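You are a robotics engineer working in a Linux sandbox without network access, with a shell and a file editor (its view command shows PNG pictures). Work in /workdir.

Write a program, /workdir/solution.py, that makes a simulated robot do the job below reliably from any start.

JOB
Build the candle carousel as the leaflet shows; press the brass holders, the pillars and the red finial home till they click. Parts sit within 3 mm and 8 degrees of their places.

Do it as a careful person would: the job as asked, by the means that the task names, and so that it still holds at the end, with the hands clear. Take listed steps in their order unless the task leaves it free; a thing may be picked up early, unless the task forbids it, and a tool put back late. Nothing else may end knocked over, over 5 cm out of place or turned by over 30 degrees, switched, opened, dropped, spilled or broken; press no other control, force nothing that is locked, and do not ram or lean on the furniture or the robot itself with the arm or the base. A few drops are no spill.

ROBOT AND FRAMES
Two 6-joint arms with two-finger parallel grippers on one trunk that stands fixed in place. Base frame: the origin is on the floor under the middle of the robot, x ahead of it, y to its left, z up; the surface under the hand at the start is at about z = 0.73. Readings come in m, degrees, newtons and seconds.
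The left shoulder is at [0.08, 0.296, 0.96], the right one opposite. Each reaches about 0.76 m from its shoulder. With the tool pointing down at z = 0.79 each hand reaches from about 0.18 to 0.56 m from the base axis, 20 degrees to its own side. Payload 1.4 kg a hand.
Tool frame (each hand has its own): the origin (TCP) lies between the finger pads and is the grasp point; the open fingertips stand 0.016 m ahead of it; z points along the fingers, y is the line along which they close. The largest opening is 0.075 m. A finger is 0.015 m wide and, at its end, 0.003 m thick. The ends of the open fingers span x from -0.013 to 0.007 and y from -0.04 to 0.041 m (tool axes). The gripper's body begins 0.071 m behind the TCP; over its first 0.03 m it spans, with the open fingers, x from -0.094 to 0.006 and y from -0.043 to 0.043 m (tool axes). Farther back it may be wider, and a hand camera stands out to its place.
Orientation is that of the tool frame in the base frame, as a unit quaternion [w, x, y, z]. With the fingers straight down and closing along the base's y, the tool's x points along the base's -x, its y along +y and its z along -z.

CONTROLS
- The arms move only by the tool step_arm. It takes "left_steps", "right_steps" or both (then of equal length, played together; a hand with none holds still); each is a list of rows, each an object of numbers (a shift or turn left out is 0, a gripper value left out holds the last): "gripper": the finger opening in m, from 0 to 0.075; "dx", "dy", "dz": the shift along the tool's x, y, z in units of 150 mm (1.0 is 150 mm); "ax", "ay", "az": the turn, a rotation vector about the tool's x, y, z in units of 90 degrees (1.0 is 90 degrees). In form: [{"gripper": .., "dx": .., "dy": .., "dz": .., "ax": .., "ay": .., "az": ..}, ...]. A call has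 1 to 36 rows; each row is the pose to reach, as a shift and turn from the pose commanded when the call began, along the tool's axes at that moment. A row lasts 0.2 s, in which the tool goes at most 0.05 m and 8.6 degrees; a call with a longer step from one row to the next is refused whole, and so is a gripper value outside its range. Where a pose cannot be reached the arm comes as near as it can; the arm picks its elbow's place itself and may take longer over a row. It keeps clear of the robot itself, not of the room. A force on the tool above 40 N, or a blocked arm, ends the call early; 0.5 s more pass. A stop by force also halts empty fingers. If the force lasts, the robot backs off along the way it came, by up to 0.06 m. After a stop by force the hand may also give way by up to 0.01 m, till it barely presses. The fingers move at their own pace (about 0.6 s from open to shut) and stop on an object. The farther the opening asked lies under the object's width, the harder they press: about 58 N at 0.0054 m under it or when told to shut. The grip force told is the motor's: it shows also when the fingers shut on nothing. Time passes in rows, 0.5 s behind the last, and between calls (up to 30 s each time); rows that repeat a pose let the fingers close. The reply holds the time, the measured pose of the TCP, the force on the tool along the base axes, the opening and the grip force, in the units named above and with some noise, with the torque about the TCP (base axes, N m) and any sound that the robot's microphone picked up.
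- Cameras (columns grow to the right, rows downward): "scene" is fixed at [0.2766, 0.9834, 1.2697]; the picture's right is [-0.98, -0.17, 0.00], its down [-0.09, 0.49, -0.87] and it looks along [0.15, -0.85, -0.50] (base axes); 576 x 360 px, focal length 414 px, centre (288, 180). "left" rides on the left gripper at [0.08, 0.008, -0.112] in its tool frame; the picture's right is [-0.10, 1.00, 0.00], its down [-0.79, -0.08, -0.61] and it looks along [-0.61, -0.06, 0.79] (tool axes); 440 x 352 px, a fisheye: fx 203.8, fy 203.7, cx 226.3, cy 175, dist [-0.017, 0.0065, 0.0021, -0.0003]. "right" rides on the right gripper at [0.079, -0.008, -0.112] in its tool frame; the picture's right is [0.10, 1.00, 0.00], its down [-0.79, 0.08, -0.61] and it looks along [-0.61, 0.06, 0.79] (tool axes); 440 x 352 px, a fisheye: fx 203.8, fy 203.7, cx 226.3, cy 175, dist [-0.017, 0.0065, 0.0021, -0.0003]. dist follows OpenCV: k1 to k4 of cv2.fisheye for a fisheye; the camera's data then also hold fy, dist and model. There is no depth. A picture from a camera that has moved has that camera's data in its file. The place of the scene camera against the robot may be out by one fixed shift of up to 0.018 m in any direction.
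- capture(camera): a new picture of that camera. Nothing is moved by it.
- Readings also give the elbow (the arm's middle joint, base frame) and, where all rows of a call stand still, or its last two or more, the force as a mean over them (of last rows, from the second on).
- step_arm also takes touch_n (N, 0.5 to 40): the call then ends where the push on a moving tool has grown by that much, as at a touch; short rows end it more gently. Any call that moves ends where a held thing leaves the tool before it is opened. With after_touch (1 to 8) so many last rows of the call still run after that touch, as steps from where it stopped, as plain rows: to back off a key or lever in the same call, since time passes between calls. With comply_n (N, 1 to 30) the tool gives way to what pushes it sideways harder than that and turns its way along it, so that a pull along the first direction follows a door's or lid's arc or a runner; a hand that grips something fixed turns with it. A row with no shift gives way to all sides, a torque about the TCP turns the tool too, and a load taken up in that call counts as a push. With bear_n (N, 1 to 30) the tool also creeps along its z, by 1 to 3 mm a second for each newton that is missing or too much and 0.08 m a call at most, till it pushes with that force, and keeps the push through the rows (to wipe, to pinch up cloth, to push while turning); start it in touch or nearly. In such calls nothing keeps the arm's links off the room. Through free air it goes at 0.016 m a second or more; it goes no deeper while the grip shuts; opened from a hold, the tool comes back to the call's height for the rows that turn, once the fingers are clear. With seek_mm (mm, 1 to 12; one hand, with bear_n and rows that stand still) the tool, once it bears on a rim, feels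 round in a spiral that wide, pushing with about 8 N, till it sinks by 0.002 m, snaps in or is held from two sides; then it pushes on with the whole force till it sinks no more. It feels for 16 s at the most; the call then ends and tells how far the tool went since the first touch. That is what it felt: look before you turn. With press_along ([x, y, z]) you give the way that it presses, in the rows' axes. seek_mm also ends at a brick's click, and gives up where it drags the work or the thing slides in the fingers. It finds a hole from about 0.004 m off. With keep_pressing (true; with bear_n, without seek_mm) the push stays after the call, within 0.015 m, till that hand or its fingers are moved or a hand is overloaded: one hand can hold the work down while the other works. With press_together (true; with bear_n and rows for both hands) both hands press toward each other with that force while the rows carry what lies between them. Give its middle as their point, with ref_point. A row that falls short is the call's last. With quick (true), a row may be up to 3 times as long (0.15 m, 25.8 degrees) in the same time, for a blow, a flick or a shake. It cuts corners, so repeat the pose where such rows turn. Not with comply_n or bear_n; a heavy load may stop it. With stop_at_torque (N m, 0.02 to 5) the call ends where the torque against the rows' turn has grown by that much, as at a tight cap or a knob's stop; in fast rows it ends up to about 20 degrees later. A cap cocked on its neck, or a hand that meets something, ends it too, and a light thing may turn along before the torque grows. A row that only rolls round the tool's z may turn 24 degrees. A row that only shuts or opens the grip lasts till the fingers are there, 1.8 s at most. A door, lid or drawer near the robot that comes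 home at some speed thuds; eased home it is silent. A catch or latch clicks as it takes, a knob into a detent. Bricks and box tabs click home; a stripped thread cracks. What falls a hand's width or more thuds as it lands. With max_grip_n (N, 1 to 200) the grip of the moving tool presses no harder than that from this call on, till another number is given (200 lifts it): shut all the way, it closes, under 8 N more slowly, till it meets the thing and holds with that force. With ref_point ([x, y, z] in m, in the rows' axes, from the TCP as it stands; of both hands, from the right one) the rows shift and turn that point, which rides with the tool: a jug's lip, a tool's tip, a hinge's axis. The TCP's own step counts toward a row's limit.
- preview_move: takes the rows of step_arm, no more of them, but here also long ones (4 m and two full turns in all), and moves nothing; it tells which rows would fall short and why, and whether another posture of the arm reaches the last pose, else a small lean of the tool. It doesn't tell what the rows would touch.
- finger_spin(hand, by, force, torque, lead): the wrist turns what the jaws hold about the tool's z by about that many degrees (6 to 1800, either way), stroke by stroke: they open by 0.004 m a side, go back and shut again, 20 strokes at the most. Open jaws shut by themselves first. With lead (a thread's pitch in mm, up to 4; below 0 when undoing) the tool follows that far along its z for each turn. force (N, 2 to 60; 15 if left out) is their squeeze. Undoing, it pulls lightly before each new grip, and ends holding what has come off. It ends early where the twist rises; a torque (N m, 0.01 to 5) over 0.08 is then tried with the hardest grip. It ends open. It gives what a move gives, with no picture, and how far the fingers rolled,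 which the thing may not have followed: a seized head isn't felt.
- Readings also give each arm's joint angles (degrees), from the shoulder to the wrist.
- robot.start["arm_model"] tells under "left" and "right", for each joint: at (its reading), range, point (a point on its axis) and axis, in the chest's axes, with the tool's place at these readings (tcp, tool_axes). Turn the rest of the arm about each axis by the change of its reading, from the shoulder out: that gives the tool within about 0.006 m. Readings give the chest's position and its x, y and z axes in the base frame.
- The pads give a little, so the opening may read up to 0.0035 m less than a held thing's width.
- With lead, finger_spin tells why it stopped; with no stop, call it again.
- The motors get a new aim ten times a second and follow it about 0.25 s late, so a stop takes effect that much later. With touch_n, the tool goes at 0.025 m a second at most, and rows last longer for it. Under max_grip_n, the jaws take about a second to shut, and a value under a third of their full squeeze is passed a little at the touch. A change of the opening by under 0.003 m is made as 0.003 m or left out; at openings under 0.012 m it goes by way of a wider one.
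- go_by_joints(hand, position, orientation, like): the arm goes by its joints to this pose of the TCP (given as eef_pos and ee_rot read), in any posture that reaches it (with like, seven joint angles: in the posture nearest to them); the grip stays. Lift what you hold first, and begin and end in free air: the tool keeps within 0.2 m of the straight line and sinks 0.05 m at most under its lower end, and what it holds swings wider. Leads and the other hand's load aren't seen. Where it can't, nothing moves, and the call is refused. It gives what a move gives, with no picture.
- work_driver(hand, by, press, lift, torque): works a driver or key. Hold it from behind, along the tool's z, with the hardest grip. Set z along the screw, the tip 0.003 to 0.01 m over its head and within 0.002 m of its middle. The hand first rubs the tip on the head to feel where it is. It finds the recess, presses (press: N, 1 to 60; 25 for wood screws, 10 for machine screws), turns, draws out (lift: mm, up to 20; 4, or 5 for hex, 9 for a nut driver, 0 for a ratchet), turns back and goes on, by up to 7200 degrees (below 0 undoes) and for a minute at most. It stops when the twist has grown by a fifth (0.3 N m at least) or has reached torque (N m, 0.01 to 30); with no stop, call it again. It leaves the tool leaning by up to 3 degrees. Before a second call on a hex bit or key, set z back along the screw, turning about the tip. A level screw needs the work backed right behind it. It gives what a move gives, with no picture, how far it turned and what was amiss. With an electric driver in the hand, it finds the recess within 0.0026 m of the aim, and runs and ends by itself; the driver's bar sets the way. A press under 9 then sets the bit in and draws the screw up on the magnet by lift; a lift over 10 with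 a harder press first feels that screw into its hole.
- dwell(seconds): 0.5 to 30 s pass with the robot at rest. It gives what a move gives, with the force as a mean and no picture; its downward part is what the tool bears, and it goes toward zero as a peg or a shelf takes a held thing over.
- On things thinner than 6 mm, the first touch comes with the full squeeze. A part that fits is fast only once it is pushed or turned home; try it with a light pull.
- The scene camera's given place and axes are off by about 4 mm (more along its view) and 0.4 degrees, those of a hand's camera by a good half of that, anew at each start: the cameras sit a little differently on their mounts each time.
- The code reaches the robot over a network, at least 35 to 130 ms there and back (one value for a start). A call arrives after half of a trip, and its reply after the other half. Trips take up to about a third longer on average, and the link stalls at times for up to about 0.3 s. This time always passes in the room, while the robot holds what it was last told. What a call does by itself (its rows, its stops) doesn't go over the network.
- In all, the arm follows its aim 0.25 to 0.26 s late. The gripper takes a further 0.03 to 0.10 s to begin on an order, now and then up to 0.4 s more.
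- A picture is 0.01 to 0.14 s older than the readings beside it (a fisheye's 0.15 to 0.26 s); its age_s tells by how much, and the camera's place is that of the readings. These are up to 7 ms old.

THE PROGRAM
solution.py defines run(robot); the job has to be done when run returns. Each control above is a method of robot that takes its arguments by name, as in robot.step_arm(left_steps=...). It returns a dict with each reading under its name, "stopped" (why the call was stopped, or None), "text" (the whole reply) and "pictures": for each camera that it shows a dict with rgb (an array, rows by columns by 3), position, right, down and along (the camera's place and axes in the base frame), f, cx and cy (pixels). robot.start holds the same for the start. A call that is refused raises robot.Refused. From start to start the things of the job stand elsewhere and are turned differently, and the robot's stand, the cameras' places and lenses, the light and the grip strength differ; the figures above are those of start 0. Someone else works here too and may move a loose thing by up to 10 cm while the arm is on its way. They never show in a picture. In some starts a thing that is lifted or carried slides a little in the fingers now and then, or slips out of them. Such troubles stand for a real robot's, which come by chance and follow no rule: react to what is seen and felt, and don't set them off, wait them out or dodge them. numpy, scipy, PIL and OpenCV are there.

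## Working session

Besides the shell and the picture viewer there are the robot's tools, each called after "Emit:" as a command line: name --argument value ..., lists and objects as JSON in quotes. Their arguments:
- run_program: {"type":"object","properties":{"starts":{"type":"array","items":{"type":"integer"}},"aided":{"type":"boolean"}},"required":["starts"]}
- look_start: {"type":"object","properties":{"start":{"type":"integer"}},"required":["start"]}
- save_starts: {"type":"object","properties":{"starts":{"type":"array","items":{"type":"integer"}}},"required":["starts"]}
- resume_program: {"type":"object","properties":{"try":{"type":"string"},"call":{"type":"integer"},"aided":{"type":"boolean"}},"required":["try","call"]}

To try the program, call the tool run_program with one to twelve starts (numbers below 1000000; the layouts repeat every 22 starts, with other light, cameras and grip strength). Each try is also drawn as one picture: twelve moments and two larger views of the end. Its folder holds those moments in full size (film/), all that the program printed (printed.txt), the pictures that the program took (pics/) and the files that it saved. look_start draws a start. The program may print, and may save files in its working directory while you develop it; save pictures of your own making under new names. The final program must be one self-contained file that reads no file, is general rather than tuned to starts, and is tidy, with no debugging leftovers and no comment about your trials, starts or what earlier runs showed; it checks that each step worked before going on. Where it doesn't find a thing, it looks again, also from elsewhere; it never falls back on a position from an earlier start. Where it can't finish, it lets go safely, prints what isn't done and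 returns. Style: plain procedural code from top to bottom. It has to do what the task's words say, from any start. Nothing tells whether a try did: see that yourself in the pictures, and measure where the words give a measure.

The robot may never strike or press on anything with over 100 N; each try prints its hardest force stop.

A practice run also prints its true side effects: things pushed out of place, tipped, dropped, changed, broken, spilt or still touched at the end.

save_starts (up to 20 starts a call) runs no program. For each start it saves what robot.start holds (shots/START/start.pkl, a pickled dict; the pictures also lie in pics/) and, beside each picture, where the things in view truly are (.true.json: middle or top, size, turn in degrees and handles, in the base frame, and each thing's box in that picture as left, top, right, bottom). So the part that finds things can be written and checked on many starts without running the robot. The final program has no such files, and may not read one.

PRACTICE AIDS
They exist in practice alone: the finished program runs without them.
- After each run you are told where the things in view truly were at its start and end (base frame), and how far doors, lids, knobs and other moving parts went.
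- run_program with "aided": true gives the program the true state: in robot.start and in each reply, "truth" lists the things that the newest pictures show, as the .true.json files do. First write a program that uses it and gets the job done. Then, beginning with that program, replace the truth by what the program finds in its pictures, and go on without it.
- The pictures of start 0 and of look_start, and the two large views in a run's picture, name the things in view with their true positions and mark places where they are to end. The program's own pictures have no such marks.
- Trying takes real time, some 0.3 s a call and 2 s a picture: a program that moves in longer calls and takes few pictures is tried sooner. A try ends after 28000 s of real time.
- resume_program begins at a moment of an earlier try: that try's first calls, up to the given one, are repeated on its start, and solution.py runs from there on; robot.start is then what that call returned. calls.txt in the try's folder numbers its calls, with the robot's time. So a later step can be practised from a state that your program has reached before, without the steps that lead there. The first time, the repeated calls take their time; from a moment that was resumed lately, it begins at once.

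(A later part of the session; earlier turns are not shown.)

```bash
cd /workdir && cat src/10_math.py src/20_model.py
```

```text
"""Builds the candle carousel from its kit with two soft arms and their hand cameras.

Every picture is matched against a model of the kit, which tells where the camera, and so the hand, truly is.
Parts are found by colour and measured by their edges. Lengths are in metres unless a table says mm.
"""
import functools
import itertools

import cv2
import numpy as np
from scipy.linalg import block_diag
from scipy.spatial.transform import Rotation

# ---------------------------------------------------------------- poses

UP = np.array([0., 0., 1.])
RNG = np.random.default_rng(0)
WORLD = {}  # the things, by name
ARM = {}  # what is known of each arm
SOUNDS = []  # what the microphone picked up
TRIED = {}  # for each part, the tool poses with which it could not be taken
SHUNNED = []  # the bodies of a part that is being searched for, where it last was


def norm(v):
    return np.linalg.norm(v, axis=-1)


def unit(v):
    return v / (norm(v)[..., None] + 1e-12)


def turn(v):
    return Rotation.from_rotvec(v).as_matrix()


def rotvec(R):
    return Rotation.from_matrix(R).as_rotvec()


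def angle(a, b):
    return np.degrees(np.arccos(np.clip(np.sum(unit(a) * unit(b), -1), -1, 1)))


def pose(o=(0, 0, 0), R=np.eye(3)):
    o, R = np.asarray(o, float), np.asarray(R, float)
    T = np.zeros(np.broadcast_shapes(o.shape[:-1], R.shape[:-2]) + (4, 4))
    T[..., :3, :3], T[..., :3, 3], T[..., 3, 3] = R, o, 1
    return T


def spin(axis, a):
    """Poses that turn by the angles a about the x, y or z axis (0, 1 or 2)."""
    a = np.asarray(a, float)
    i, j = (axis + 1) % 3, (axis + 2) % 3
    T = pose(np.zeros(a.shape + (3,)))
    T[..., i, i] = T[..., j, j] = np.cos(a)
    T[..., j, i], T[..., i, j] = np.sin(a), -np.sin(a)
    return T


def inv(T):
    R = np.swapaxes(T[..., :3, :3], -1, -2)
    return pose(-(R @ T[..., :3, 3:])[..., 0], R)


def apply(T, X):
    return np.asarray(X, float) @ np.swapaxes(T[..., :3, :3], -1, -2) + (T[..., None, :3, 3] if T.ndim > 2 else T[:3, 3])


def moved(T, x):
    """T shifted by x[:3] and turned by x[3:] about its own origin, in world axes."""
    return pose(T[:3, 3] + x[:3], turn(x[3:]) @ T[:3, :3])


def change(T0, T1):
    return np.r_[T1[:3, 3] - T0[:3, 3], rotvec(T1[:3, :3] @ T0[:3, :3].T)]


def aligned(a, b):
    """The smallest turn that takes the direction a to b."""
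    return turn(unit(np.cross(a, b) + 1e-9) * np.radians(angle(a, b)))


def spread(shift, rotation):
    """A pose covariance from standard deviations in mm and degrees."""
    return np.diag(np.r_[np.broadcast_to(shift, 3) / 1000, np.radians(np.broadcast_to(rotation, 3))] ** 2)


# ---------------------------------------------------------------- arm kinematics

SIDE = {'left': 1, 'right': -1}
OTHER = {'left': 'right', 'right': 'left'}
SHOULDER = {hand: np.array([.06, .3 * side, .96]) for hand, side in SIDE.items()}
LOW = np.radians([-120, -80, 30, -85, -84, -114])
HIGH = np.radians([120, 112, 165, 85, 84, 114])
SPARE = np.radians([5, 4, 5, 2, 3, 3])  # how far beyond these limits a motor may still be aimed
LINKS = [(0, 0, 0), (.02, 0, 0), (0, 0, .264), (-.06, 0, .245), (0, 0, .074), (0, 0, 0)]
AXES = [2, 1, 1, 1, 0, 2]
TCP = np.array([.044, 0, .1663])


def shoulder(hand):
    return SHOULDER[hand] + ARM[hand]['error'][6:9]


def chain(hand, q):
    """The frames of the six joints and of the tool."""
    T, frames = pose(shoulder(hand)), []
    for j in range(6):
        T = T @ pose(LINKS[j]) @ spin(AXES[j], q[..., j])
        frames.append(T)
    return frames + [T @ pose(TCP)]


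def forward(hand, q):
    return chain(hand, q)[-1]


def jacobian(hand, q, point):
    frames = chain(hand, q)
    axes = np.array([T[:3, a] for T, a in zip(frames, AXES)])
    return np.vstack([np.cross(axes, point - np.array([T[:3, 3] for T in frames[:6]])).T, axes.T])


def inverse(hand, T):
    """Joint angles for tool poses; where the arm is too short, its elbow is straight and beyond the limit."""
    w = T[..., :3, 3] - T[..., :3, :3] @ TCP - shoulder(hand)
    q1 = np.arctan2(w[..., 1], w[..., 0])
    M = spin(2, -q1) @ T
    pitch = np.arctan2(-M[..., 2, 2], M[..., 0, 2]) + np.pi / 2
    x = np.hypot(w[..., 0], w[..., 1]) - .02 - .074 * np.sin(pitch)
    z = w[..., 2] - .074 * np.cos(pitch)
    upper, fore = .264, np.hypot(.06, .245)
    c = (x * x + z * z - upper ** 2 - fore ** 2) / (2 * upper * fore)
    bend = np.arccos(np.clip(c, -1, 1))
    q2 = np.arctan2(x, z) - np.arctan2(fore * np.sin(bend), upper + fore * np.cos(bend))
    q3 = bend + np.arctan2(.06, .245)
    q5 = np.arcsin(np.clip(-M[..., 1, 2], -1, 1))
    return np.stack([q1, q2, q3, pitch - q2 - q3, q5, np.arctan2(M[..., 1, 0], M[..., 1, 1])], -1)


def leeway(q):
    """Degrees to the nearest joint limit."""
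    return np.degrees(np.minimum(q - LOW, HIGH - q).min(-1))


def confine(hand, q):
    """The joint angles within the motors' range that come nearest to the pose at q, above all in height."""
    T, weight = forward(hand, q), np.array([1, 1, 4, .3, .3, .3])
    for _ in range(4):
        free = (q > LOW - SPARE) & (q < HIGH + SPARE)
        if free.all():
            break
        q = np.clip(q, LOW - SPARE, HIGH + SPARE)
        now = forward(hand, q)
        q = q + free * np.linalg.lstsq(jacobian(hand, q, now[:3, 3]) * free * weight[:, None], change(now, T) * weight, rcond=.01)[0]
    return np.clip(q, LOW - SPARE, HIGH + SPARE)


def pointing(point, yaw, tilt):
    """The tool pose whose fingers lean `tilt` degrees from straight down toward the bearing `yaw`."""
    return pose(point) @ spin(2, np.radians(yaw)) @ spin(1, np.radians(180 - np.asarray(tilt)))


def bearing(hand, point):
    return np.degrees(np.arctan2(point[1] - shoulder(hand)[1], point[0] - shoulder(hand)[0]))


# ---------------------------------------------------------------- the kit (mm)

# log(red / green), log(green / blue) and log brightness of each material against the mat, and how much its hue, warmth and brightness vary
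MATERIALS = {'mat': (0, 0, 0, .015, .05, .25), 'table': (.34, .26, -.3, .035, .09, .3), 'base': (.3, .06, -.3, .02, .06, .2),
             'rack': (.14, .17, .05, .022, .06, .3), 'wood': (.44, .52, -.55, .03, .09, .25), 'brass': (.3, .72, -.6, .075, .1, .42),
             'red': (1.15, .15, -.9, .1, .13, .36), 'green': (-.39, .59, -1, .09, .09, .25), 'white': (.06, -.01, .1, .022, .04, .3),
             'steel': (.17, .06, -.3, .018, .05, .25), 'room': (.3, .2, -.9, .1, .2, .6), 'red glare': (.48, -.13, -.05, .07, .09, .25)}


def lathe(colour, profile, at=(0, 0, 0), holes=(), role='seen'):
    """A turned body from its (radius, height) profile; holes are (x, y, z, radius), and those at z = 0 face down."""
    P = np.array(profile, float) / 1000
    solids = [(max(a[0], b[0]), a[1], b[1]) for a, b in zip(P[:-1], P[1:]) if b[1] > a[1] + .001]
    return dict(colour=colour, profile=P, T=pose(np.array(at) / 1000), holes=np.reshape(holes, (-1, 4)) / 1000, role=role, solids=solids,
                middle=UP * (P[:, 1].min() + P[:, 1].max()) / 2, reach=np.hypot(P[:, 0].max(), np.ptp(P[:, 1]) / 2))


def block(colour, size, at=(0, 0, 0), holes=(), role='seen'):
    """A box that stands on the point `at`."""
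    size = np.array(size) / 1000
    return dict(colour=colour, size=size, T=pose(np.array(at) / 1000), holes=np.reshape(holes, (-1, 4)) / 1000, role=role,
                middle=UP * size[2] / 2, reach=norm(size) / 2)


def plate(colour, half, T):
    """A flat convex blade from the corners on its y > 0 side."""
    corners = np.array([(x, -y, 0) for x, y in half] + [(x, y, 0) for x, y in half[::-1]]) / 1000
    return dict(colour=colour, corners=corners, T=T, holes=(), role='thin', middle=corners.mean(0), reach=norm(corners - corners.mean(0)).max())


def disc(radius, low, high):
    return [(0, low), (radius, low), (radius, high), (0, high)]


MAT = .742
TABLE = .73
HOLDER_HOLES = [(61, 61), (61, -61), (-61, 61), (-61, -61)]
PILLAR_HOLES = [(0, 66), (0, -66)]
FIR_HOLES = [(31 * np.cos(a), 31 * np.sin(a)) for a in np.radians([60, 180, 300])]
SHAPES = {
    'kit': [block('mat', (340, 800, 12), (-20, 0, -12)),
            block('table', (800, 1100, 30), (165, -105, -42), role='backdrop'),
            block('room', (400, 1100, 70), (375, -105, -12), role='solid'),
            block('room', (400, 1100, 330), (405, -105, -12), role='solid'),
            block('room', (1600, 200, 1000), (-200, -685, -100), role='solid'),
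            block('room', (1600, 1600, 100), (-200, 0, 620), role='solid'),
            block('rack', (30, 220, 12), (-135, 260, 0), [(0, y, 12, 4.7) for y in (-90, -30, 30, 90)]),
            block('rack', (30, 160, 12), (-70, -230, 0), [(0, y, 12, 3.25) for y in (-60, 0, 60)]),
            block('rack', (30, 220, 15.6), (-145, -260, 0), [(0, y, 15.6, 7.7) for y in (-90, -30, 30, 90)]),
            block('rack', (30, 105, 14), (25, -197.5, 0), [(0, y, 14, 4.7) for y in (-32.5, 32.5)]),
            block('rack', (60, 60, 28), (25, -330, 0), [(0, 0, 28, 4.7)]),
            block('rack', (40, 12, 12), (118, -200, 0)),
            block('rack', (40, 12, 12), (118, -280, 0))],
    'base': [lathe('base', disc(107.6, 2.6, 20), holes=[(x, y, 20, 4.4) for x, y in HOLDER_HOLES + PILLAR_HOLES]),
             lathe('brass', disc(9.9, 20.4, 29.3), holes=[(0, 0, 29.3, 4.5)])],
    'holder': [lathe('brass', [(0, 0), (2.6, 0), (3.8, 1.7), (3.8, 10.6), (15, 10.6), (15, 13), (10.8, 13), (10.8, 28), (0, 28)], holes=[(0, 0, 28, 8)])],
    'pillar': [lathe('wood', [(0, 0), (2.3, 0), (3.9, 1.7), (3.9, 11), (9, 11), (9, 25), (7.6, 29.5), (9, 34), (7.6, 39.5), (8.5, 44), (8.5, 94),
                              (7.6, 99), (9, 104), (7.6, 109), (9, 113), (9, 126), (2.9, 126), (2.9, 136.5), (1.5, 140), (0, 140)])],
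    'turntable': [lathe('white', disc(48.2, 26.6, 34), holes=[(x, y, 34, 3) for x, y in FIR_HOLES]),
                  lathe('steel', [(0, 0), (.8, 0), (3.9, 4.5), (3.9, 30), (3.5, 30), (3.5, 146), (2, 146), (2, 184.5), (1, 186), (0, 186)])],
    'fir': [lathe('green', [(0, 16), (13, 16), (13, 25), (8.3, 32), (10.5, 32), (10.5, 37), (6, 45), (7.3, 45), (7.3, 47.5), (.6, 60), (0, 60)]),
            lathe('wood', [(0, 0), (1.2, 0), (2.5, 1.5), (2.5, 7), (6.5, 7), (6.5, 16), (0, 16)])],
    'candle': [lathe('red', [(0, 0), (7, 0), (7, 57.7), (1.8, 65), (0, 65)])],
    'crossbar': [block('red', (24, 160, 10.3), holes=[(0, -66, 10.3, 3.1), (0, 0, 10.3, 4.1), (0, 66, 10.3, 3.1)])],
    'fan': [lathe('wood', disc(15, 0, 31), holes=[(0, 0, 31, 2.45), (0, 0, 0, 2.45)]), lathe('rack', disc(93, 4, 14.5), role='solid')]
    + [plate('rack', [(14, 4.6), (81.1, 17.1), (93, 10.2)], spin(2, a) @ pose(UP * .011) @ spin(0, .422)) for a in np.radians(range(0, 360, 36))],
    'finial': [lathe('red', [(0, 0), (9.8, 0), (9.8, 13), (5.1, 19.2), (.7, 30), (0, 30)], holes=[(0, 0, 0, 2.3)])],
}


def add(name, T, parent=None):
    """Enters a thing, or its new pose T; it rides on its parent, which is a thing or a hand."""
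    thing = WORLD.setdefault(name, dict(kind=name.split()[0], views=[], lead=1, boldness=0, presses=0, share=1, roll=0, seat=None, seated=False))
    thing.update(T=T if parent is None else inv(where(parent)) @ T, parent=parent)


def where(name):
    if name in SIDE:
        return ARM[name]['T']
    thing = WORLD[name]
    return thing['T'] if thing['parent'] is None else where(thing['parent']) @ thing['T']


def put(name, T):
    add(name, T, WORLD[name]['parent'])


def seated(name):
    return name in WORLD and WORLD[name]['seated']


def laden(hand):
    return any(thing['parent'] == hand for thing in WORLD.values())


def family(name):
    """The thing and all that it rides on."""
    return [name] + (family(WORLD[name]['parent']) if name in WORLD and WORLD[name]['parent'] else [])


def bodies(roles, without=()):
    found = []
    for name, thing in WORLD.items():
        T, names = where(name), family(name)
        if not set(names) & set(without):
            found += [dict(b, T=T @ b['T'], names=names) for b in SHAPES[thing['kind']] if b['role'] in roles]
    return found
```

```bash
cd /workdir && tail -n 6 tmp/o1.txt; echo; tail -n 6 tmp/o2.txt; cat src/30_vision.py
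```

```text
seated 17 of 17; robot time 1226 cpu 280 wall 288
11 truly seated 17
# ---------------------------------------------------------------- cameras

VISIBLE = ('seen', 'thin', 'backdrop')


def project(view, X, T=None):
    T = view['T'] if T is None else T
    Y = (X - T[:3, 3]) @ T[:3, :3]
    r = np.hypot(Y[..., 0], Y[..., 1]) + 1e-12
    t = np.arctan2(r, Y[..., 2])
    return Y[..., :2] * (t * np.polyval(view['lens'], t * t) / r)[..., None] * view['f'] + view['centre']


def rays(view, uv):
    xy = (np.asarray(uv, float) - view['centre']) / view['f']
    t = d = norm(xy) + 1e-12
    for _ in range(5):
        t = d / np.polyval(view['lens'], t * t)
    return np.concatenate([xy * (np.sin(t) / d)[..., None], np.cos(t)[..., None]], -1) @ view['T'][:3, :3].T


def lookup(image, uv):
    grid = uv.reshape(len(uv), -1, 2).astype(np.float32)
    return cv2.remap(image, grid, None, cv2.INTER_LINEAR, borderMode=cv2.BORDER_REPLICATE).reshape(uv.shape[:-1] + image.shape[2:])


def develop(picture):
    """A view: the picture with its lens, its log colours and the mask of its usable pixels."""
    image = np.ascontiguousarray(picture['rgb'][..., :3]).astype(np.float32)
    log = np.log(cv2.GaussianBlur(image, (0, 0), .6) + 10)
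    y, x = np.mgrid[:image.shape[0], :image.shape[1]]
    mask = (np.hypot(x - picture['cx'], y - picture['cy']) < 206) & (x > 4) & (x < image.shape[1] - 5) & (y > 4) & (y < 223)
    return dict(image=image, colours=np.dstack([log[..., 0] - log[..., 1], log[..., 1] - log[..., 2], log.mean(2)]),
                mask=mask.astype(np.uint8), f=np.array([picture['f'], picture['fy']]), centre=np.array([picture['cx'], picture['cy']]),
                lens=np.r_[picture['dist'][::-1], 1])


def hide(view, X, border):
    """Takes the hull of the points X out of the view's mask."""
    X = X[(X - view['T'][:3, 3]) @ view['T'][:3, 2] > .005]
    if len(X):
        hull = cv2.convexHull(project(view, X).round().astype(np.int32))
        cv2.fillConvexPoly(view['mask'], hull, 0)
        cv2.polylines(view['mask'], [hull], True, 0, 2 * border - 1)


# ---------------------------------------------------------------- the model's edges in a picture

def hit(body, eye, D):
    """Distance along the unit rays D at which they enter the body."""
    T, t = body['T'], np.full(len(D), np.inf)
    m = apply(T, body['middle']) - eye
    near = np.nonzero(m @ m - np.maximum(D @ m, 0) ** 2 < body['reach'] ** 2)[0]
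    if not len(near):
        return t
    e, d = (eye - T[:3, 3]) @ T[:3, :3], D[near] @ T[:3, :3]
    with np.errstate(all='ignore'):
        if 'size' in body:
            t0, t1 = (body['middle'] - body['size'] / 2 - e) / d, (body['middle'] + body['size'] / 2 - e) / d
            entry = np.minimum(t0, t1).max(1)
            t[near] = np.where((entry < np.maximum(t0, t1).min(1)) & (entry > 0), entry, np.inf)
            return t
        if 'corners' in body:
            s, C = -e[2] / d[:, 2], body['corners']
            inward = np.cross(UP, np.roll(C, -1, 0) - C)
            t[near] = np.where((s > 0) & ((e + s[:, None] * d) @ inward.T > (C * inward).sum(1)).all(1), s, np.inf)
            return t
        r0, z0 = body['profile'][:-1].T
        dr, dz = np.diff(body['profile'], axis=0).T
        dx, dy, dw = d.T[:, :, None]
        level = np.abs(dz) < 1e-6
        k = dr / np.where(level, 1, dz)
        q = r0 + k * (e[2] - z0)
        A, B, C = dx * dx + dy * dy - (k * dw) ** 2, e[0] * dx + e[1] * dy - q * k * dw, e[0] ** 2 + e[1] ** 2 - q * q
        s = np.where(level, (z0 - e[2]) / dw, (-B - np.sign(dz) * np.sqrt(B * B - A * C)) / A)
        f = np.where(level, (np.hypot(e[0] + s * dx, e[1] + s * dy) - r0) / dr, (e[2] + s * dw - z0) / dz)
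        t[near] = np.where((f >= 0) & (f <= 1) & (s > 0), s, np.inf).min(1)
    return t


def cast(scene, eye, D):
    t = np.stack([hit(body, eye, D) for body in scene])
    return t.min(0), np.where(np.isfinite(t.min(0)), t.argmin(0), -1)


def edge_rows(X, tangent, outward, kind):
    return np.column_stack([X, np.broadcast_to(tangent, X.shape), np.broadcast_to(outward, X.shape), np.broadcast_to(kind, len(X))])


def fractions(length, step, least=1):
    n = max(least, int(length / step))
    return (np.arange(n)[:, None] + .5) / n


def ring(radius, step):
    a = 2 * np.pi * fractions(2 * np.pi * radius, step, 10)[:, 0]
    return np.stack([np.cos(a), np.sin(a), 0 * a], 1), np.stack([-np.sin(a), np.cos(a), 0 * a], 1)


def block_outline(body, e, step):
    rows, axis, half = [np.zeros((0, 10))], np.eye(3), body['size'] / 2
    for i, j, k in ((0, 1, 2), (1, 2, 0), (2, 0, 1)):
        for a, b in ((1, 1), (1, -1), (-1, 1), (-1, -1)):
            p = body['middle'] + a * half[j] * axis[j] + b * half[k] * axis[k]
            faces = int(a * (e - p)[j] > 0) + int(b * (e - p)[k] > 0)
            if faces:
                along = 2 * fractions(2 * half[i], step * (2 if half[i] > .15 else 1)) - 1
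                rows.append(edge_rows(p + along * half[i] * axis[i], axis[i], a * axis[j] + b * axis[k], faces - 1))
    return rows


def lathe_outline(body, e, step):
    rows, P = [np.zeros((0, 10))], body['profile']
    d = np.diff(P, axis=0)
    N = unit(np.stack([d[:, 1], -d[:, 0]], 1))
    for i, (r, z) in enumerate(P[:-1]):
        if i and r > 0:
            U, tangent = ring(r, step)
            sight = np.stack([U @ e - r, np.full(len(U), e[2] - z)], 1)
            before, after, m = sight @ N[i - 1] > 0, sight @ N[i] > 0, N[i - 1] + N[i]
            rim = (before != after) & (d[i - 1, 0] * d[i, 1] > d[i - 1, 1] * d[i, 0])
            keep = rim | (before & after & (N[i - 1] @ N[i] < .5))
            rows.append(edge_rows(r * U + z * UP, tangent, m[0] * U + m[1] * UP, 1 - rim)[keep])
        if N[i, 0] > 1e-3 and norm(d[i]) > step / 2:
            cosine = (r - N[i, 1] * (e[2] - z) / N[i, 0]) / (np.hypot(e[0], e[1]) + 1e-9)
            S = P[i] + fractions(norm(d[i]), step) * d[i]
            for side in (-1, 1) if abs(cosine) < 1 else ():
                a = np.arctan2(e[1], e[0]) + side * np.arccos(cosine)
                U = np.array([np.cos(a), np.sin(a), 0])
                rows.append(edge_rows(S[:, :1] * U + S[:, 1:] * UP, unit(d[i, 0] * U + d[i, 1] * UP), N[i, 0] * U + N[i, 1] * UP, 0))
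    return rows


def plate_outline(body, _, step):
    C = body['corners']
    return [edge_rows(a + d * fractions(norm(d), 2 * step), unit(d), np.cross(d, UP), 0) for a, d in zip(C[:-1], np.diff(C, axis=0))]


def outline(body, eye, step):
    """Rows of place, tangent, outward direction and kind (0 silhouette, 1 crease, 2 hole) along a body's edges."""
    T = body['T']
    e = (eye - T[:3, 3]) @ T[:3, :3]
    rows = (block_outline if 'size' in body else lathe_outline if 'profile' in body else plate_outline)(body, e, step)
    for x, y, z, r in body['holes']:
        if (e[2] > z) == (z > 0):
            U, tangent = ring(r, min(step, .002))
            rows.append(edge_rows(r * U + [x, y, z], tangent, U, 2))
    rows = np.vstack(rows)
    return np.column_stack([apply(T, rows[:, :3]), rows[:, 3:6] @ T[:3, :3].T, rows[:, 6:9] @ T[:3, :3].T, rows[:, 9]])


def edges(view, scene, chosen, pixels=3.):
    """The visible edge points of the chosen bodies, fewer on edges seen end on, with the colour step expected across each."""
    eye, rows = view['T'][:3, 3], []
    for i in chosen:
        found = outline(scene[i], eye, pixels * max(norm(apply(scene[i]['T'], scene[i]['middle']) - eye), .1) / view['f'][0])
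        rows.append(np.column_stack([found, np.full(len(found), i)]))
    rows = np.vstack(rows)
    u, v = np.clip(project(view, rows[:, :3]).round().astype(int), 0, np.array(view['mask'].shape[::-1]) - 1).T
    broadside = np.minimum(2 * norm(np.cross(unit(rows[:, :3] - eye), rows[:, 3:6])), 1)
    rows = rows[(view['mask'][v, u] > 0) & (np.cumsum(broadside) % 1 < broadside)]
    X, kind, body = rows[:, :3], rows[:, 9], rows[:, 10].astype(int)
    side = unit(np.cross(X - eye, rows[:, 3:6]))
    side *= np.where((side * rows[:, 6:9]).sum(1) < 0, -1, 1)[:, None]
    t, behind = cast(scene, eye, unit(unit(X - eye) + side * (kind == 0)[:, None] * .3 / view['f'][0]))
    colours = np.array([MATERIALS[b['colour']][:3] for b in scene] + [MATERIALS['room'][:3]], float)
    want = colours[behind] - colours[body]
    want[kind == 1], want[kind == 2] = 0, (0, 0, 2)
    keep = t > norm(X - eye) - .001
    return dict(X=X[keep], side=side[keep], want=want[keep], body=body[keep], kind=kind[keep])


def geometry(view, edge):
    """Each edge point's pixel, its normal in the picture, and the shift along that normal for a shift of the point."""
    X = edge['X']
    uv = project(view, X)
    J = (project(view, X[:, None] + 1e-5 * np.eye(3)) - uv[:, None]) / 1e-5
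    normal = unit(np.einsum('ni,nij->nj', np.cross(edge['side'], unit(X - view['T'][:3, 3])), J)[:, ::-1] * [1, -1])
    gain = np.einsum('nij,nj->ni', J, normal)
    sign = np.sign((gain * edge['side']).sum(1))[:, None]
    return uv, normal * sign, gain * sign


def likeness(step, want):
    """How much a colour step looks like the expected one, from 0 to 1."""
    want, step = want * [1, 1, .35], step * [1, 1, .5]
    size, plain = norm(want), .6 * norm(step)
    s = np.where(size > .2, np.maximum((step * want).sum(-1) / (size + 1e-6), .35 * plain), plain)
    return s * s / (s * s + .07 ** 2 + (.15 * size) ** 2)


def search(view, edge, sigma):
    """For each edge point: the offset in pixels of the picture's best edge along the normal, its quality, and the gain."""
    if not len(edge['X']):
        return np.zeros(0), np.zeros(0), np.zeros((0, 3))
    uv, normal, gain = geometry(view, edge)
    n = 2 * int(np.ceil(2.5 * sigma) + 3)
    d = np.arange(-n, n + 1) / 2
    P, beside = uv[:, None] + d[:, None] * normal[:, None], .8 * (normal[:, ::-1] * [1, -1])[:, None]
    F = (lookup(view['colours'], P + beside) + lookup(view['colours'], P - beside)) / 2
    C = lookup(view['image'], P + beside) + lookup(view['image'], P - beside) + lookup(view['image'], P)
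    G = norm(C[:, 4:] - C[:, :-4] + C[:, 3:-1] - C[:, 1:-3])
    peak = np.pad((G[:, 1:-1] >= G[:, :-2]) & (G[:, 1:-1] > G[:, 2:]), ((0, 0), (1, 1)))
    quality = likeness(F[:, 4:] - F[:, :-4], edge['want'][:, None]) * peak * (lookup(view['mask'], P[:, 2:-2]) > 0)
    k = np.clip((quality * np.exp(-.5 * (d[2:-2] / sigma) ** 2)).argmax(1), 1, len(d) - 6)
    i = np.arange(len(k))
    a, b, c = G[i, k - 1], G[i, k], G[i, k + 1]
    return d[k + 2] + .5 * np.clip(.5 * (a - c) / (a - 2 * b + c - 1e-6), -.5, .5), quality[i, k], gain


def twist(gain, X, T):
    return np.hstack([gain, np.cross(X - T[:3, 3], gain)])


def solve(J, d, quality, sigma, prior, away):
    """The robust step x that explains the edge offsets d = J x, and its covariance; the estimate is `away` from its prior."""
    x = np.zeros(len(prior))
    for _ in range(4):
        w = quality / (1 + ((d - J @ x) / (.4 * sigma)) ** 2) / sigma ** 2
        cov = np.linalg.inv(J.T @ (w[:, None] * J) + prior)
        x = cov @ (J.T @ (w * d) - prior @ away)
    return x, cov


def scatter(pairs, cov, pivot=None):
    """Tries many moves drawn from cov, of the camera or else of the edges about a pivot; returns the best."""
    cases, root = [], np.linalg.cholesky(cov)
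    for view, edge in pairs:
        use = RNG.permutation(np.nonzero(norm(edge['want'] * [1, 1, .35]) > .2)[0])[:300]
        if len(use):
            uv, normal, _ = geometry(view, edge)
            X, T = edge['X'][use], view['T'] if pivot is None else pivot
            flow = np.stack([project(view, X + 1e-5 * (x[:3] + np.cross(x[3:], X - T[:3, 3]))) - uv[use] for x in np.eye(6)]) / 1e-5
            cases.append((view, uv[use], normal[use], edge['want'][use], root.T @ flow.reshape(6, -1) * (-1 if pivot is None else 1)))
    z = np.vstack([np.zeros(6), RNG.standard_normal((2000, 6))])
    for gap, shrink in ((4, .35), (3, .18), (2, .08), (1.5, 0)) if cases else ():
        scores = []
        for view, uv, normal, want, flow in cases:
            F, P = cv2.GaussianBlur(view['colours'], (0, 0), gap / 2), uv + (z @ flow).reshape(len(z), -1, 2)
            scores.append(np.where(lookup(view['mask'], P) > 0, likeness(lookup(F, P + gap * normal) - lookup(F, P - gap * normal), want), .3))
        best = z[np.argsort(.002 * (z * z).sum(1) - np.hstack(scores).mean(1))[:16]]
        z = np.vstack([best, np.repeat(best, 25, 0) + shrink * RNG.standard_normal((400, 6))])
    return root @ z[0]


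def locate(view, cov, base_cov):
    """Refines the camera's pose against the kit and what is built, and with it the pose of the loose base."""
    start, base = view['T'], where('base')
    prior = np.linalg.inv(np.block([[cov, np.zeros((6, 6))], [np.zeros((6, 6)), base_cov]]))
    scene = bodies(VISIBLE)
    chosen = [i for i, b in enumerate(scene) if b['role'] != 'backdrop' and 'kit' in b['names']]
    if np.trace(cov[3:, 3:]) > np.radians(.5) ** 2:
        view['T'] = moved(start, scatter([(view, edges(view, scene, chosen, 4))], 2 * cov))
    for sigma in (3, 1.5, 1):
        edge = edges(view, scene, chosen)
        d, quality, gain = search(view, edge, sigma)
        on_base = np.array(['base' in b['names'] for b in scene])[edge['body'], None]
        J = np.hstack([-twist(gain, edge['X'], view['T']), twist(gain, edge['X'], where('base')) * on_base])
        x, left = solve(J, d, quality, sigma, prior, np.r_[change(start, view['T']), change(base, where('base'))])
        view['T'] = moved(view['T'], x[:6])
        put('base', moved(where('base'), x[6:]))
        scene = bodies(VISIBLE)
    view['cov'], view['fit'] = left[:6, :6], np.sum(quality * (np.abs(d - J @ x) < 1)) / (len(d) + 20)


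def refine(free, views, start):
    """Fits the poses of things and cameras to the edges in the views, with priors about their poses `start`."""
    cameras = {view['hand']: view for view in views if view['hand'] in free}
    prior, first = np.linalg.inv(block_diag(*free.values())), next(iter(free))
    for sigma in (2.5, 1.5, 1, 1):
        scene, now = bodies(VISIBLE), {key: cameras[key]['T'] if key in cameras else where(key) for key in free}
        chosen, rows = [i for i, b in enumerate(scene) if set(b['names']) & set(free)], []
        for view in views:
            edge = edges(view, scene, chosen, 2)
            d, quality, gain = search(view, edge, sigma)
            rides = [np.array([key in b['names'] for b in scene])[edge['body']] - 1. * (key == view['hand']) for key in free]
            own = np.array([b['names'][0] == first for b in scene])[edge['body']] & (edge['kind'] != 1)
            rows.append((d, quality * np.where(edge['kind'] == 1, .3, 1), own, np.hstack([twist(gain, edge['X'], now[key]) * r[:, None] for key, r in zip(free, rides)])))
        d, quality, own, J = [np.concatenate(a) for a in zip(*rows)]
        away = [change(start[key] if key in cameras else now[key] @ inv(WORLD[key]['T']) @ start[key], now[key]) for key in free]
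        x, _ = solve(J, d, quality, sigma, prior, np.concatenate(away))
        for key, step in sorted(zip(free, x.reshape(-1, 6)), key=lambda item: -len(family(item[0]))):
            if key in cameras:
                cameras[key]['T'] = moved(now[key], step)
                follow(key, cameras[key])
            else:
                put(key, moved(now[key], step))
    return np.sum((quality * (np.abs(d - J @ x) < 1))[own]) / (own.sum() + 3)


def fit(free, views, wide=False):
    """Refines the poses of things together; `free` tells the covariance of each, and may also name the hand of a fresh view.
    The first thing may be searched for more widely. Returns the share of its edges that were found."""
    start = {key: WORLD[key]['T'] for key in free if key in WORLD} | {view['hand']: view['T'] for view in views}
    if wide:
        first, scene, results = next(iter(free)), bodies(VISIBLE), []
        T, chosen = where(first), [i for i, b in enumerate(scene) if first in b['names']]
        jump = scatter([(view, edges(view, scene, chosen, 2)) for view in views], free[first], T)
        for x, bonus in ((0 * jump, .02), (jump, 0)):
            put(first, moved(T, x))
            share = refine({first: free[first]}, views, start)
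            results.append((share + bonus, share, where(first)))
        _, share, T = max(results, key=lambda result: result[0])
        put(first, T)
        if len(free) == 1:
            return share
    return refine(free, views, start)
```

```bash
cd /workdir && cat src/40_space.py src/60_watch.py src/70_find.py
```

```text
# ---------------------------------------------------------------- room to move

# height along the tool, x of the finger's far edge and its thickness (mm)
FINGER = [(14.5, -6, 3), (10, -10.5, 4.5), (4, -14, 6), (-3, -19.5, 7.2), (-11, -25, 9.4), (-20, -31, 12), (-31, -41, 16), (-45, -55, 20), (-59, -94, 24)]
WRIST = np.array([(x, y, -81, 12) for x in (-84, -62, -42, -22, 0) for y in (-34, -12, 12, 34)] + [(-44, 0, z, 33) for z in (-110, -135, -160, -185)]
                 + [(89, 0, -124, 26)] + [(x, 0, -126, 11) for x in (-5, 10, 25, 40, 55)]) / 1000
MOTOR = np.array([(-40, 0, 74), (-64, 0, 74), (-40, 0, 36)]) / 1000  # on the link before the wrist
TRUNK = [block('room', (400, 850, 76), (-45, 0, 775)), lathe('room', disc(50, 0, 700), (0, 0, 850))]
TRUNK += [lathe('room', disc(40, 0, 130), (60, y, 850)) for y in (-300, 300)]


def hand_balls(opening):
    """Rows of x, y, z, radius that fill the hand, in the tool's frame."""
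    finger = [(x, side * (opening * 500 + thick / 2), z, thick / 2) for z, far, thick in FINGER for side in (-1, 1)
              for x in np.linspace(far + thick / 2, 7 - thick / 2, 4 + (z < -50))]
    return np.vstack([np.array(finger) / 1000, WRIST])


def load_balls(kind):
    """Balls that fill a part, in its own frame."""
    balls = []
    for body in SHAPES[kind]:
        if 'size' in body:
            balls += [(0, y, .005, .012) for y in np.linspace(-.07, .07, 9)]
        for r, low, high in body.get('solids', ()):
            if r > .016:
                t = (high - low) / 2
                balls += [(x, y, low + t, t) for x, y, _ in ring(r - t, .015)[0] * (r - t)]
            else:
                balls += [(0, 0, z, r) for z in low + (high - low) * fractions(high - low, max(r, .008))[:, 0]]
    return np.array(balls)


def arm_balls(hand, Q, balls):
    """The centres and radii of the balls of hand and arm at the joint angles Q."""
    frames = chain(hand, Q)
    joints = [T[..., None, :3, 3] for T in frames]
    links = [joints[a] + (joints[a + 1] - joints[a]) * np.linspace(start, 1, n)[:, None] for a, start, n in ((1, .4, 4), (2, .15, 7))]
    centres = np.concatenate([apply(frames[-1], balls[:, :3]), apply(frames[3], MOTOR)] + links, -2)
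    return centres, np.r_[balls[:, 3], np.full(3, .036), np.full(11, .04)]


def distance(body, X):
    Y = (X - body['T'][:3, 3]) @ body['T'][:3, :3]
    if 'size' in body:
        d = np.abs(Y - body['middle']) - body['size'] / 2
        return norm(np.maximum(d, 0)) + np.minimum(d.max(-1), 0)
    r, low, high = np.array(body['solids']).T
    a, b = np.hypot(Y[:, 0], Y[:, 1])[:, None] - r, np.abs(Y[:, 2:] - (low + high) / 2) - (high - low) / 2
    return (np.hypot(np.maximum(a, 0), np.maximum(b, 0)) + np.minimum(np.maximum(a, b), 0)).min(1)


def gaps(hand, Q, balls, scene, allowance, cap):
    if not len(Q):
        return np.zeros(0)
    X, radius = arm_balls(hand, Q, balls)
    radius = radius + allowance * np.r_[np.clip(norm(balls[:, :3]) / .1 - .2, 0, 1), np.ones(14)]
    n, gap = len(radius), np.full(X.shape[0] * X.shape[1], cap)
    X, radius = X.reshape(-1, 3), np.tile(radius, len(Q))
    squares, lowest = (X * X).sum(1), X[:, 2] - radius - cap
    for body in scene:
        centre = apply(body['T'], body['middle'])
        top = centre[2] + (np.abs(body['T'][2, :3]) @ body['size'] / 2 if 'size' in body else body['reach'])
        near = np.nonzero((squares - 2 * X @ centre + centre @ centre < (body['reach'] + radius + cap) ** 2) & (lowest < top))[0]
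        if len(near):
            gap[near] = np.minimum(gap[near], distance(body, X[near]) - radius[near])
    return gap.reshape(-1, n).min(1)


def trunk(hand):
    return [dict(body, T=pose(ARM[hand]['error'][6:9]) @ body['T']) for body in TRUNK]


def room(hand, Q, balls, scene, allowance=0., cap=.05):
    """The least gap, up to cap, between arm and scene at each of the joint angles Q; balls far from the fingertips count as larger.
    The robot keeps its own distance from its trunk, and does so by its readings."""
    found = []
    for part in np.array_split(Q, len(Q) // 1000 + 1):
        gap, near = gaps(hand, part, balls, scene, allowance, cap), forward(hand, part)[:, 0, 3] < .35
        read = part[near] - ARM[hand]['true'] + ARM[hand]['q']
        gap[near] = np.minimum(gap[near], gaps(hand, read, balls, trunk(hand), 0, cap + .01) - .01)
        found.append(gap)
    return np.concatenate(found)


def arm_bodies(hand, q, opening, margin=0):
    """An arm at the joint angles q, as an obstacle for the other; the margin is in mm."""
    T, wide = forward(hand, q), opening * 1000
    X, radius = arm_balls(hand, q, WRIST)
    found = [dict(lathe('room', disc(r, -r, r)), T=pose(x)) for x, r in zip(X[radius > .02], 1000 * radius[radius > .02] + 10 + margin)]
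    boxes = [((120, max(wide + 66, 100), 60), (-43, 0, -100)), ((62, wide + 44, 60), (-19, 0, -40)), ((110, 36, 36), (30, 0, -144))]
    return found + [dict(block('room', np.add(size, 2 * margin)), T=T @ pose((at - UP * margin) / 1000)) for size, at in boxes]


def obstacles(hand, without=(), other_arm=True):
    """All that this hand may run into."""
    scene = bodies(('seen', 'backdrop', 'solid'), (hand,) + tuple(without)) + trunk(hand) + SHUNNED
    other = ARM[OTHER[hand]]
    return scene + (arm_bodies(OTHER[hand], other['true'], other['opening']) if other_arm else [])


def own_balls(hand):
    """The balls of the hand as it is, with what it carries."""
    balls = [hand_balls(ARM[hand]['opening'])]
    for thing in WORLD.values():
        if thing['parent'] == hand:
            load = load_balls(thing['kind'])
            balls.append(np.column_stack([apply(thing['T'], load[:, :3]), load[:, 3]]))
    return np.vstack(balls)


def travel(a, b):
    """Roughly how far the hand goes between two sets of joint angles."""
    return norm((a - b) * [.5, .5, .4, .25, .18, .12])


def between(a, b, step):
    return np.linspace(a, b, int(np.ceil(travel(a, b) / step)) + 1)[1:] if travel(a, b) > 1e-9 else b[None]


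def route(hand, goal, margin, attempts):
    """Waypoints of a free path from the arm's place to the joint angles `goal`, or None. Tries a straight path, raised ones, then random ones."""
    start, balls, scene = ARM[hand]['true'], own_balls(hand), obstacles(hand)
    ends = room(hand, np.array([start, goal]), balls, scene)
    if ends[1] < .004:
        return None

    def free(a, b):
        Q = between(a, b, .012)
        need = np.minimum(ends[0] - .003 + .15 * travel(Q, start), ends[1] - .003 + .15 * travel(Q, goal))
        good = room(hand, Q, balls, scene) >= np.minimum(need, margin)
        return Q[:len(Q) if good.all() else good.argmin()], good.all()

    def shortened(path):
        short = [start]
        while len(path) > 1:
            path = path[next(i for i in range(len(path) - 1, 0, -1) if i == 1 or free(path[0], path[i])[1]):]
            short.append(path[0])
        return short[1:]

    if free(start, goal)[1]:
        return [goal]
    for lift in (.03, .06, .1, .15):
        for back in (0, .6):
            path = [start, *inverse(hand, pose(lift * np.array([-back, 0, 1])) @ forward(hand, np.array([start, goal]))), goal]
            if leeway(np.array(path[1:3])).min() > 2 and all(free(a, b)[1] for a, b in zip(path[:-1], path[1:])):
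                return shortened(path)
    trees = [[[start]], [[goal]]]
    for attempt in range(attempts):
        target = start + (goal - start) * RNG.random() + RNG.standard_normal(6) * min(.12 + .004 * attempt, .5) - [0, .2, .05, 0, 0, 0]
        target, tips = np.clip(target, LOW, HIGH), {}
        for side in (attempt % 2, 1 - attempt % 2):
            branch = min(trees[side], key=lambda path: travel(path[-1], target))
            Q, reached = free(branch[-1], target)
            if not len(Q):
                break
            target, tips[side] = Q[-1], branch + [Q[-1]]
            trees[side].append(tips[side])
        if len(tips) == 2 and reached:
            return shortened(tips[0] + tips[1][-2::-1])
    return None


# ---------------------------------------------------------------- choosing where to look from

def vantages(hand, X, across, ahead, margin, n=2500):
    """Tool poses, best first, from which this hand's camera sees the points X and much of the kit, if it can square to the
    direction `across`. They keep clear of the other arm, also at the joint angles `ahead`."""
    target, mount, other = X.mean(0), ARM[hand]['mount'], OTHER[hand]
    heading, rise = bearing(hand, target) + RNG.uniform(-110, 110, n), RNG.uniform(8 if target[2] < MAT + .1 else -5, 60, n)
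    reach = RNG.uniform(.13, .33, n)
    sight = (spin(2, np.radians(heading)) @ spin(1, np.radians(rise)))[:, :3, 0]
    eye = target - sight * reach[:, None]
    T = pointing(np.zeros(3), heading + RNG.uniform(-45, 45, n), 90 - rise - RNG.uniform(-5, 40, n))
    T[:, :3, 3] = eye - T[:, :3, :3] @ mount[:3, 3]
    seen, Q = unit(apply(inv(T @ mount), X)), inverse(hand, T)
    clear = (seen[..., 1] < -.2) | ((np.abs(seen[..., 0]) < .18) & (seen[..., 1] < .05))
    good = (leeway(Q) > 4) & (clear & (seen[..., 2] > .76)).all(1)
    T, Q, eye, sight, reach = T[good], Q[good], eye[good], sight[good], reach[good]
    if not len(T):
        return T
    scene = obstacles(hand) + [body for q in ahead for body in arm_bodies(other, q, WIDE, margin)]
    load = [name for name in WORLD if WORLD[name]['parent'] == other]
    gap = room(hand, Q, own_balls(hand), scene + [dict(b, T=pose(-.05 * UP) @ b['T']) for b in bodies(('seen', 'solid')) if b['names'][0] in load])
    balls, radius = arm_balls(other, ARM[other]['true'], hand_balls(ARM[other]['opening']))
    scene, in_sight = [b for b in bodies(('seen',)) if b['names'][0] not in load], np.zeros(len(T))
    for x in X:
        D = unit(eye - x)
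        blocked = ((balls - x) @ D.T > 0) & (norm(balls - x)[:, None] ** 2 - ((balls - x) @ D.T) ** 2 < (radius[:, None] + .002) ** 2)
        in_sight += ~blocked.any(0) & (cast([b for b in scene if distance(b, x[None])[0] > .001], x, D)[0] > reach)
    marks = unit(apply(inv(T @ mount), apply(where('base'), .108 * ring(1, .5)[0] + .02 * UP)))
    kit = ((marks[..., 1] < .15) & (marks[..., 2] > .62)).mean(1)
    score = in_sight / len(X) * .13 / reach * np.minimum(gap / .03, 1) * (.3 + .7 * kit) * (.15 + np.cross(sight, unit(across * [1, 1, 0]))[:, 2] ** 2)
    score *= np.clip(.6 - sight[:, 2] + (target[2] > MAT + .1), 0, 1)
    order = np.argsort(.08 * travel(Q, ARM[hand]['true']) - score)
    return T[order[gap[order] > .018]]


def watch(robot, hand, X, across, ahead=()):
    """Takes the hand to a place from which its camera sees the points X, and at which it is not in the other arm's way."""
    for margin in (0, 30, 55):
        any(go(robot, hand, T, WIDE) for T in vantages(hand, X, across, ahead, margin)[:5])
        if not len(ahead) or 'other arm' not in preview(robot, OTHER[hand], np.array(ahead)):
            return


# ---------------------------------------------------------------- finding the kit

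def in_kit(x, y, z=0):
    return where('kit') @ pose(np.array([x, y, z]) / 1000)


# where the parts that come in racks are packed
PACKED = {'crossbar': [(118, -240, 12)], 'candle': [(-145, -170 - 60 * i, 0) for i in range(4)], 'pillar': [(25, -165 - 65 * i, 3) for i in range(2)]}


def lay_out(T):
    """Enters the kit as it is packed."""
    WORLD.clear()
    add('kit', T)
    add('base', T, 'kit')
    for kind, places in PACKED.items():
        for i, place in enumerate(places):
            add(f'{kind} {i}' if len(places) > 1 else kind, in_kit(*place), 'kit')


def guess_kit(view, count):
    """The poses within the robot's reach at which a plan of the kit matches a plan view of the picture best."""
    step, weights, scores, yaws = .005, np.array([1, .7, .25]), [], np.radians([0, -8, 8, -16, 16])
    X = np.dstack(np.meshgrid(np.arange(.07, .98, step), np.arange(-.75, .9, step), MAT + .008, indexing='ij'))
    seen = lookup(view['mask'], project(view, X)).astype(np.float32)
    picture = np.float32(lookup(view['colours'], project(view, X)) * weights * seen[..., None])
    P = np.dstack(np.meshgrid(np.arange(-46, 47) * step, np.arange(-90, 91) * step, 0, indexing='ij'))
    things = [b for b in SHAPES['kit'] + SHAPES['base'] if b['role'] != 'solid']
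    colours = np.array([MATERIALS[b['colour']][:3] for b in things] + [MATERIALS['table'][:3]]) * weights
    for yaw in yaws:
        Y = P @ turn(UP * yaw)
        used = np.float32((np.abs(Y[..., :2] + [.02, 0]) < [.195, .43]).all(2))
        model = np.float32(colours[cast(things, 20 * UP, unit(Y.reshape(-1, 3) - 20 * UP))[1]].reshape(Y.shape) * used[..., None])
        n, both, squares, model_squares, *sums = [cv2.matchTemplate(np.ascontiguousarray(a), np.ascontiguousarray(b), cv2.TM_CCORR) for a, b in
                                                  [(seen, used), (picture, model), ((picture ** 2).sum(2), used), (seen, (model ** 2).sum(2))]
                                                  + [(picture[..., c], used) for c in range(3)] + [(seen, model[..., c]) for c in range(3)]]
        a, b = np.array(sums[:3]), np.array(sums[3:])
        spreads = np.maximum((n * squares - (a * a).sum(0)) * (n * model_squares - (b * b).sum(0)), 1e5)
        scores.append((n * both - (a * b).sum(0)) / np.sqrt(spreads) * np.minimum(n / 5000, 1) - .3 * abs(yaw))
    score, X, found = np.max(scores, 0), X[46:-46, 90:-90], []
    for _ in range(count):
        i = np.unravel_index(score.argmax(), score.shape)
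        found.append(pose((*X[i][:2], MAT)) @ spin(2, yaws[np.argmax(scores, 0)[i]]))
        score[norm(X - X[i]) < .07] = -2
    return found


# bearing from the shoulder, distance, tilt and yaw of poses that overlook the table (left arm; mirrored for the right)
OVERLOOKS = [(-35, .3, 12, -15), (0, .38, 22, 0), (-50, .23, 0, -10), (5, .19, 0, 0), (42, .28, 6, 10)]


def overlook(hand, toward, reach, tilt, yaw):
    point = SHOULDER[hand] + reach * turn(UP * np.radians(SIDE[hand] * toward))[:, 0] + UP * (.05 if tilt > 10 else .025)
    return pointing(point, SIDE[hand] * yaw, tilt)


def parking(hand):
    """Two raised poses at the hand's own side, as far out as there is room for."""
    yaws = SIDE[hand] * np.array([8, 0, -10, -20])
    T = pointing(SHOULDER[hand] + apply(spin(2, np.radians(yaws)), [(.25, 0, .1)])[:, 0], yaws, 35)
    walls = [body for body in bodies(('solid',)) if body['colour'] == 'room']
    return T[np.argsort(-gaps(hand, inverse(hand, T), hand_balls(WIDE), walls, 0, .035), kind='stable')[:2]]


def park(robot, hand):
    """Takes a hand out of the way; tells whether it is there."""
    T = parking(hand)
    return norm(T[:, :3, 3] - where(hand)[:3, 3]).min() < .02 or any(go(robot, hand, place, WIDE) for place in T)


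def make_room(robot, hand):
    """Parks the other hand, for which this one may have to step back first."""
    if not park(robot, OTHER[hand]) and not laden(hand):
        park(robot, hand)
        park(robot, OTHER[hand])


def look_down(robot, hand, point, swing=0, n=3000):
    """A view from high above on a point of the table."""
    toward, point = bearing(hand, point), np.r_[point[:2], MAT]
    yaw = toward / 2 + SIDE[hand] * swing + RNG.uniform(-40, 40, n)
    places = apply(pose(SHOULDER[hand]) @ spin(2, np.radians(toward + RNG.uniform(-35, 35, n))), RNG.uniform((.16, 0, .025), (.42, 0, .05), (n, 1, 3)))
    T = pointing(places[:, 0], yaw, RNG.uniform(-20, 40, n))
    seen, Q = apply(inv(T @ ARM[hand]['mount']), point[None])[:, 0], inverse(hand, T)
    cost = (angle(seen, np.array([0, -.25, 1])) / 12) ** 2 + norm(seen) / .03 + ((yaw - toward / 2 - SIDE[hand] * swing) / 25) ** 2
    good = np.nonzero(leeway(Q) > 5)[0]
    good = good[np.argsort(cost[good])][:300]
    for i in good[room(hand, Q[good], own_balls(hand), obstacles(hand)) > .025][:4]:
        if go(robot, hand, T[i], WIDE):
            break
    return look(robot, hand, bare=ARM[hand]['opening'] > WIDE - .002)


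def find_kit(robot, hand):
    """Ties an arm to the kit, and enters the kit if it is not known yet; returns the view that did it, or None."""
    known = 'kit' in WORLD
    for place in OVERLOOKS:
        go(robot, hand, overlook(hand, *place), WIDE)
        view = shoot(robot, hand, bare=True)
        expected = view['T']
        for guess in guess_kit(view, 4) + ([where('kit')] if known else []):
            if not known:
                lay_out(guess)
            view['T'] = where('kit') @ inv(guess) @ expected
            for _ in range(2):
                locate(view, spread((12, 12, 7), 2.5), spread(.01, .01))
            say('  kit', hand, guess[:2, 3], 'fit %.2f' % view['fit'])  #D
            if view['fit'] > .45:
                if not known:
                    camera = inv(where('kit')) @ view['T']
                    kit = expected @ inv(camera)
                    lay_out(pose((*kit[:2, 3], MAT)) @ spin(2, rotvec(kit[:3, :3])[2]))
                    view['T'] = where('kit') @ camera
                learn(hand, error_gain(hand, ARM[hand]['true'], expected[:3, 3]), expected, view)
                return view
        if not known:
            WORLD.clear()
    return None
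```

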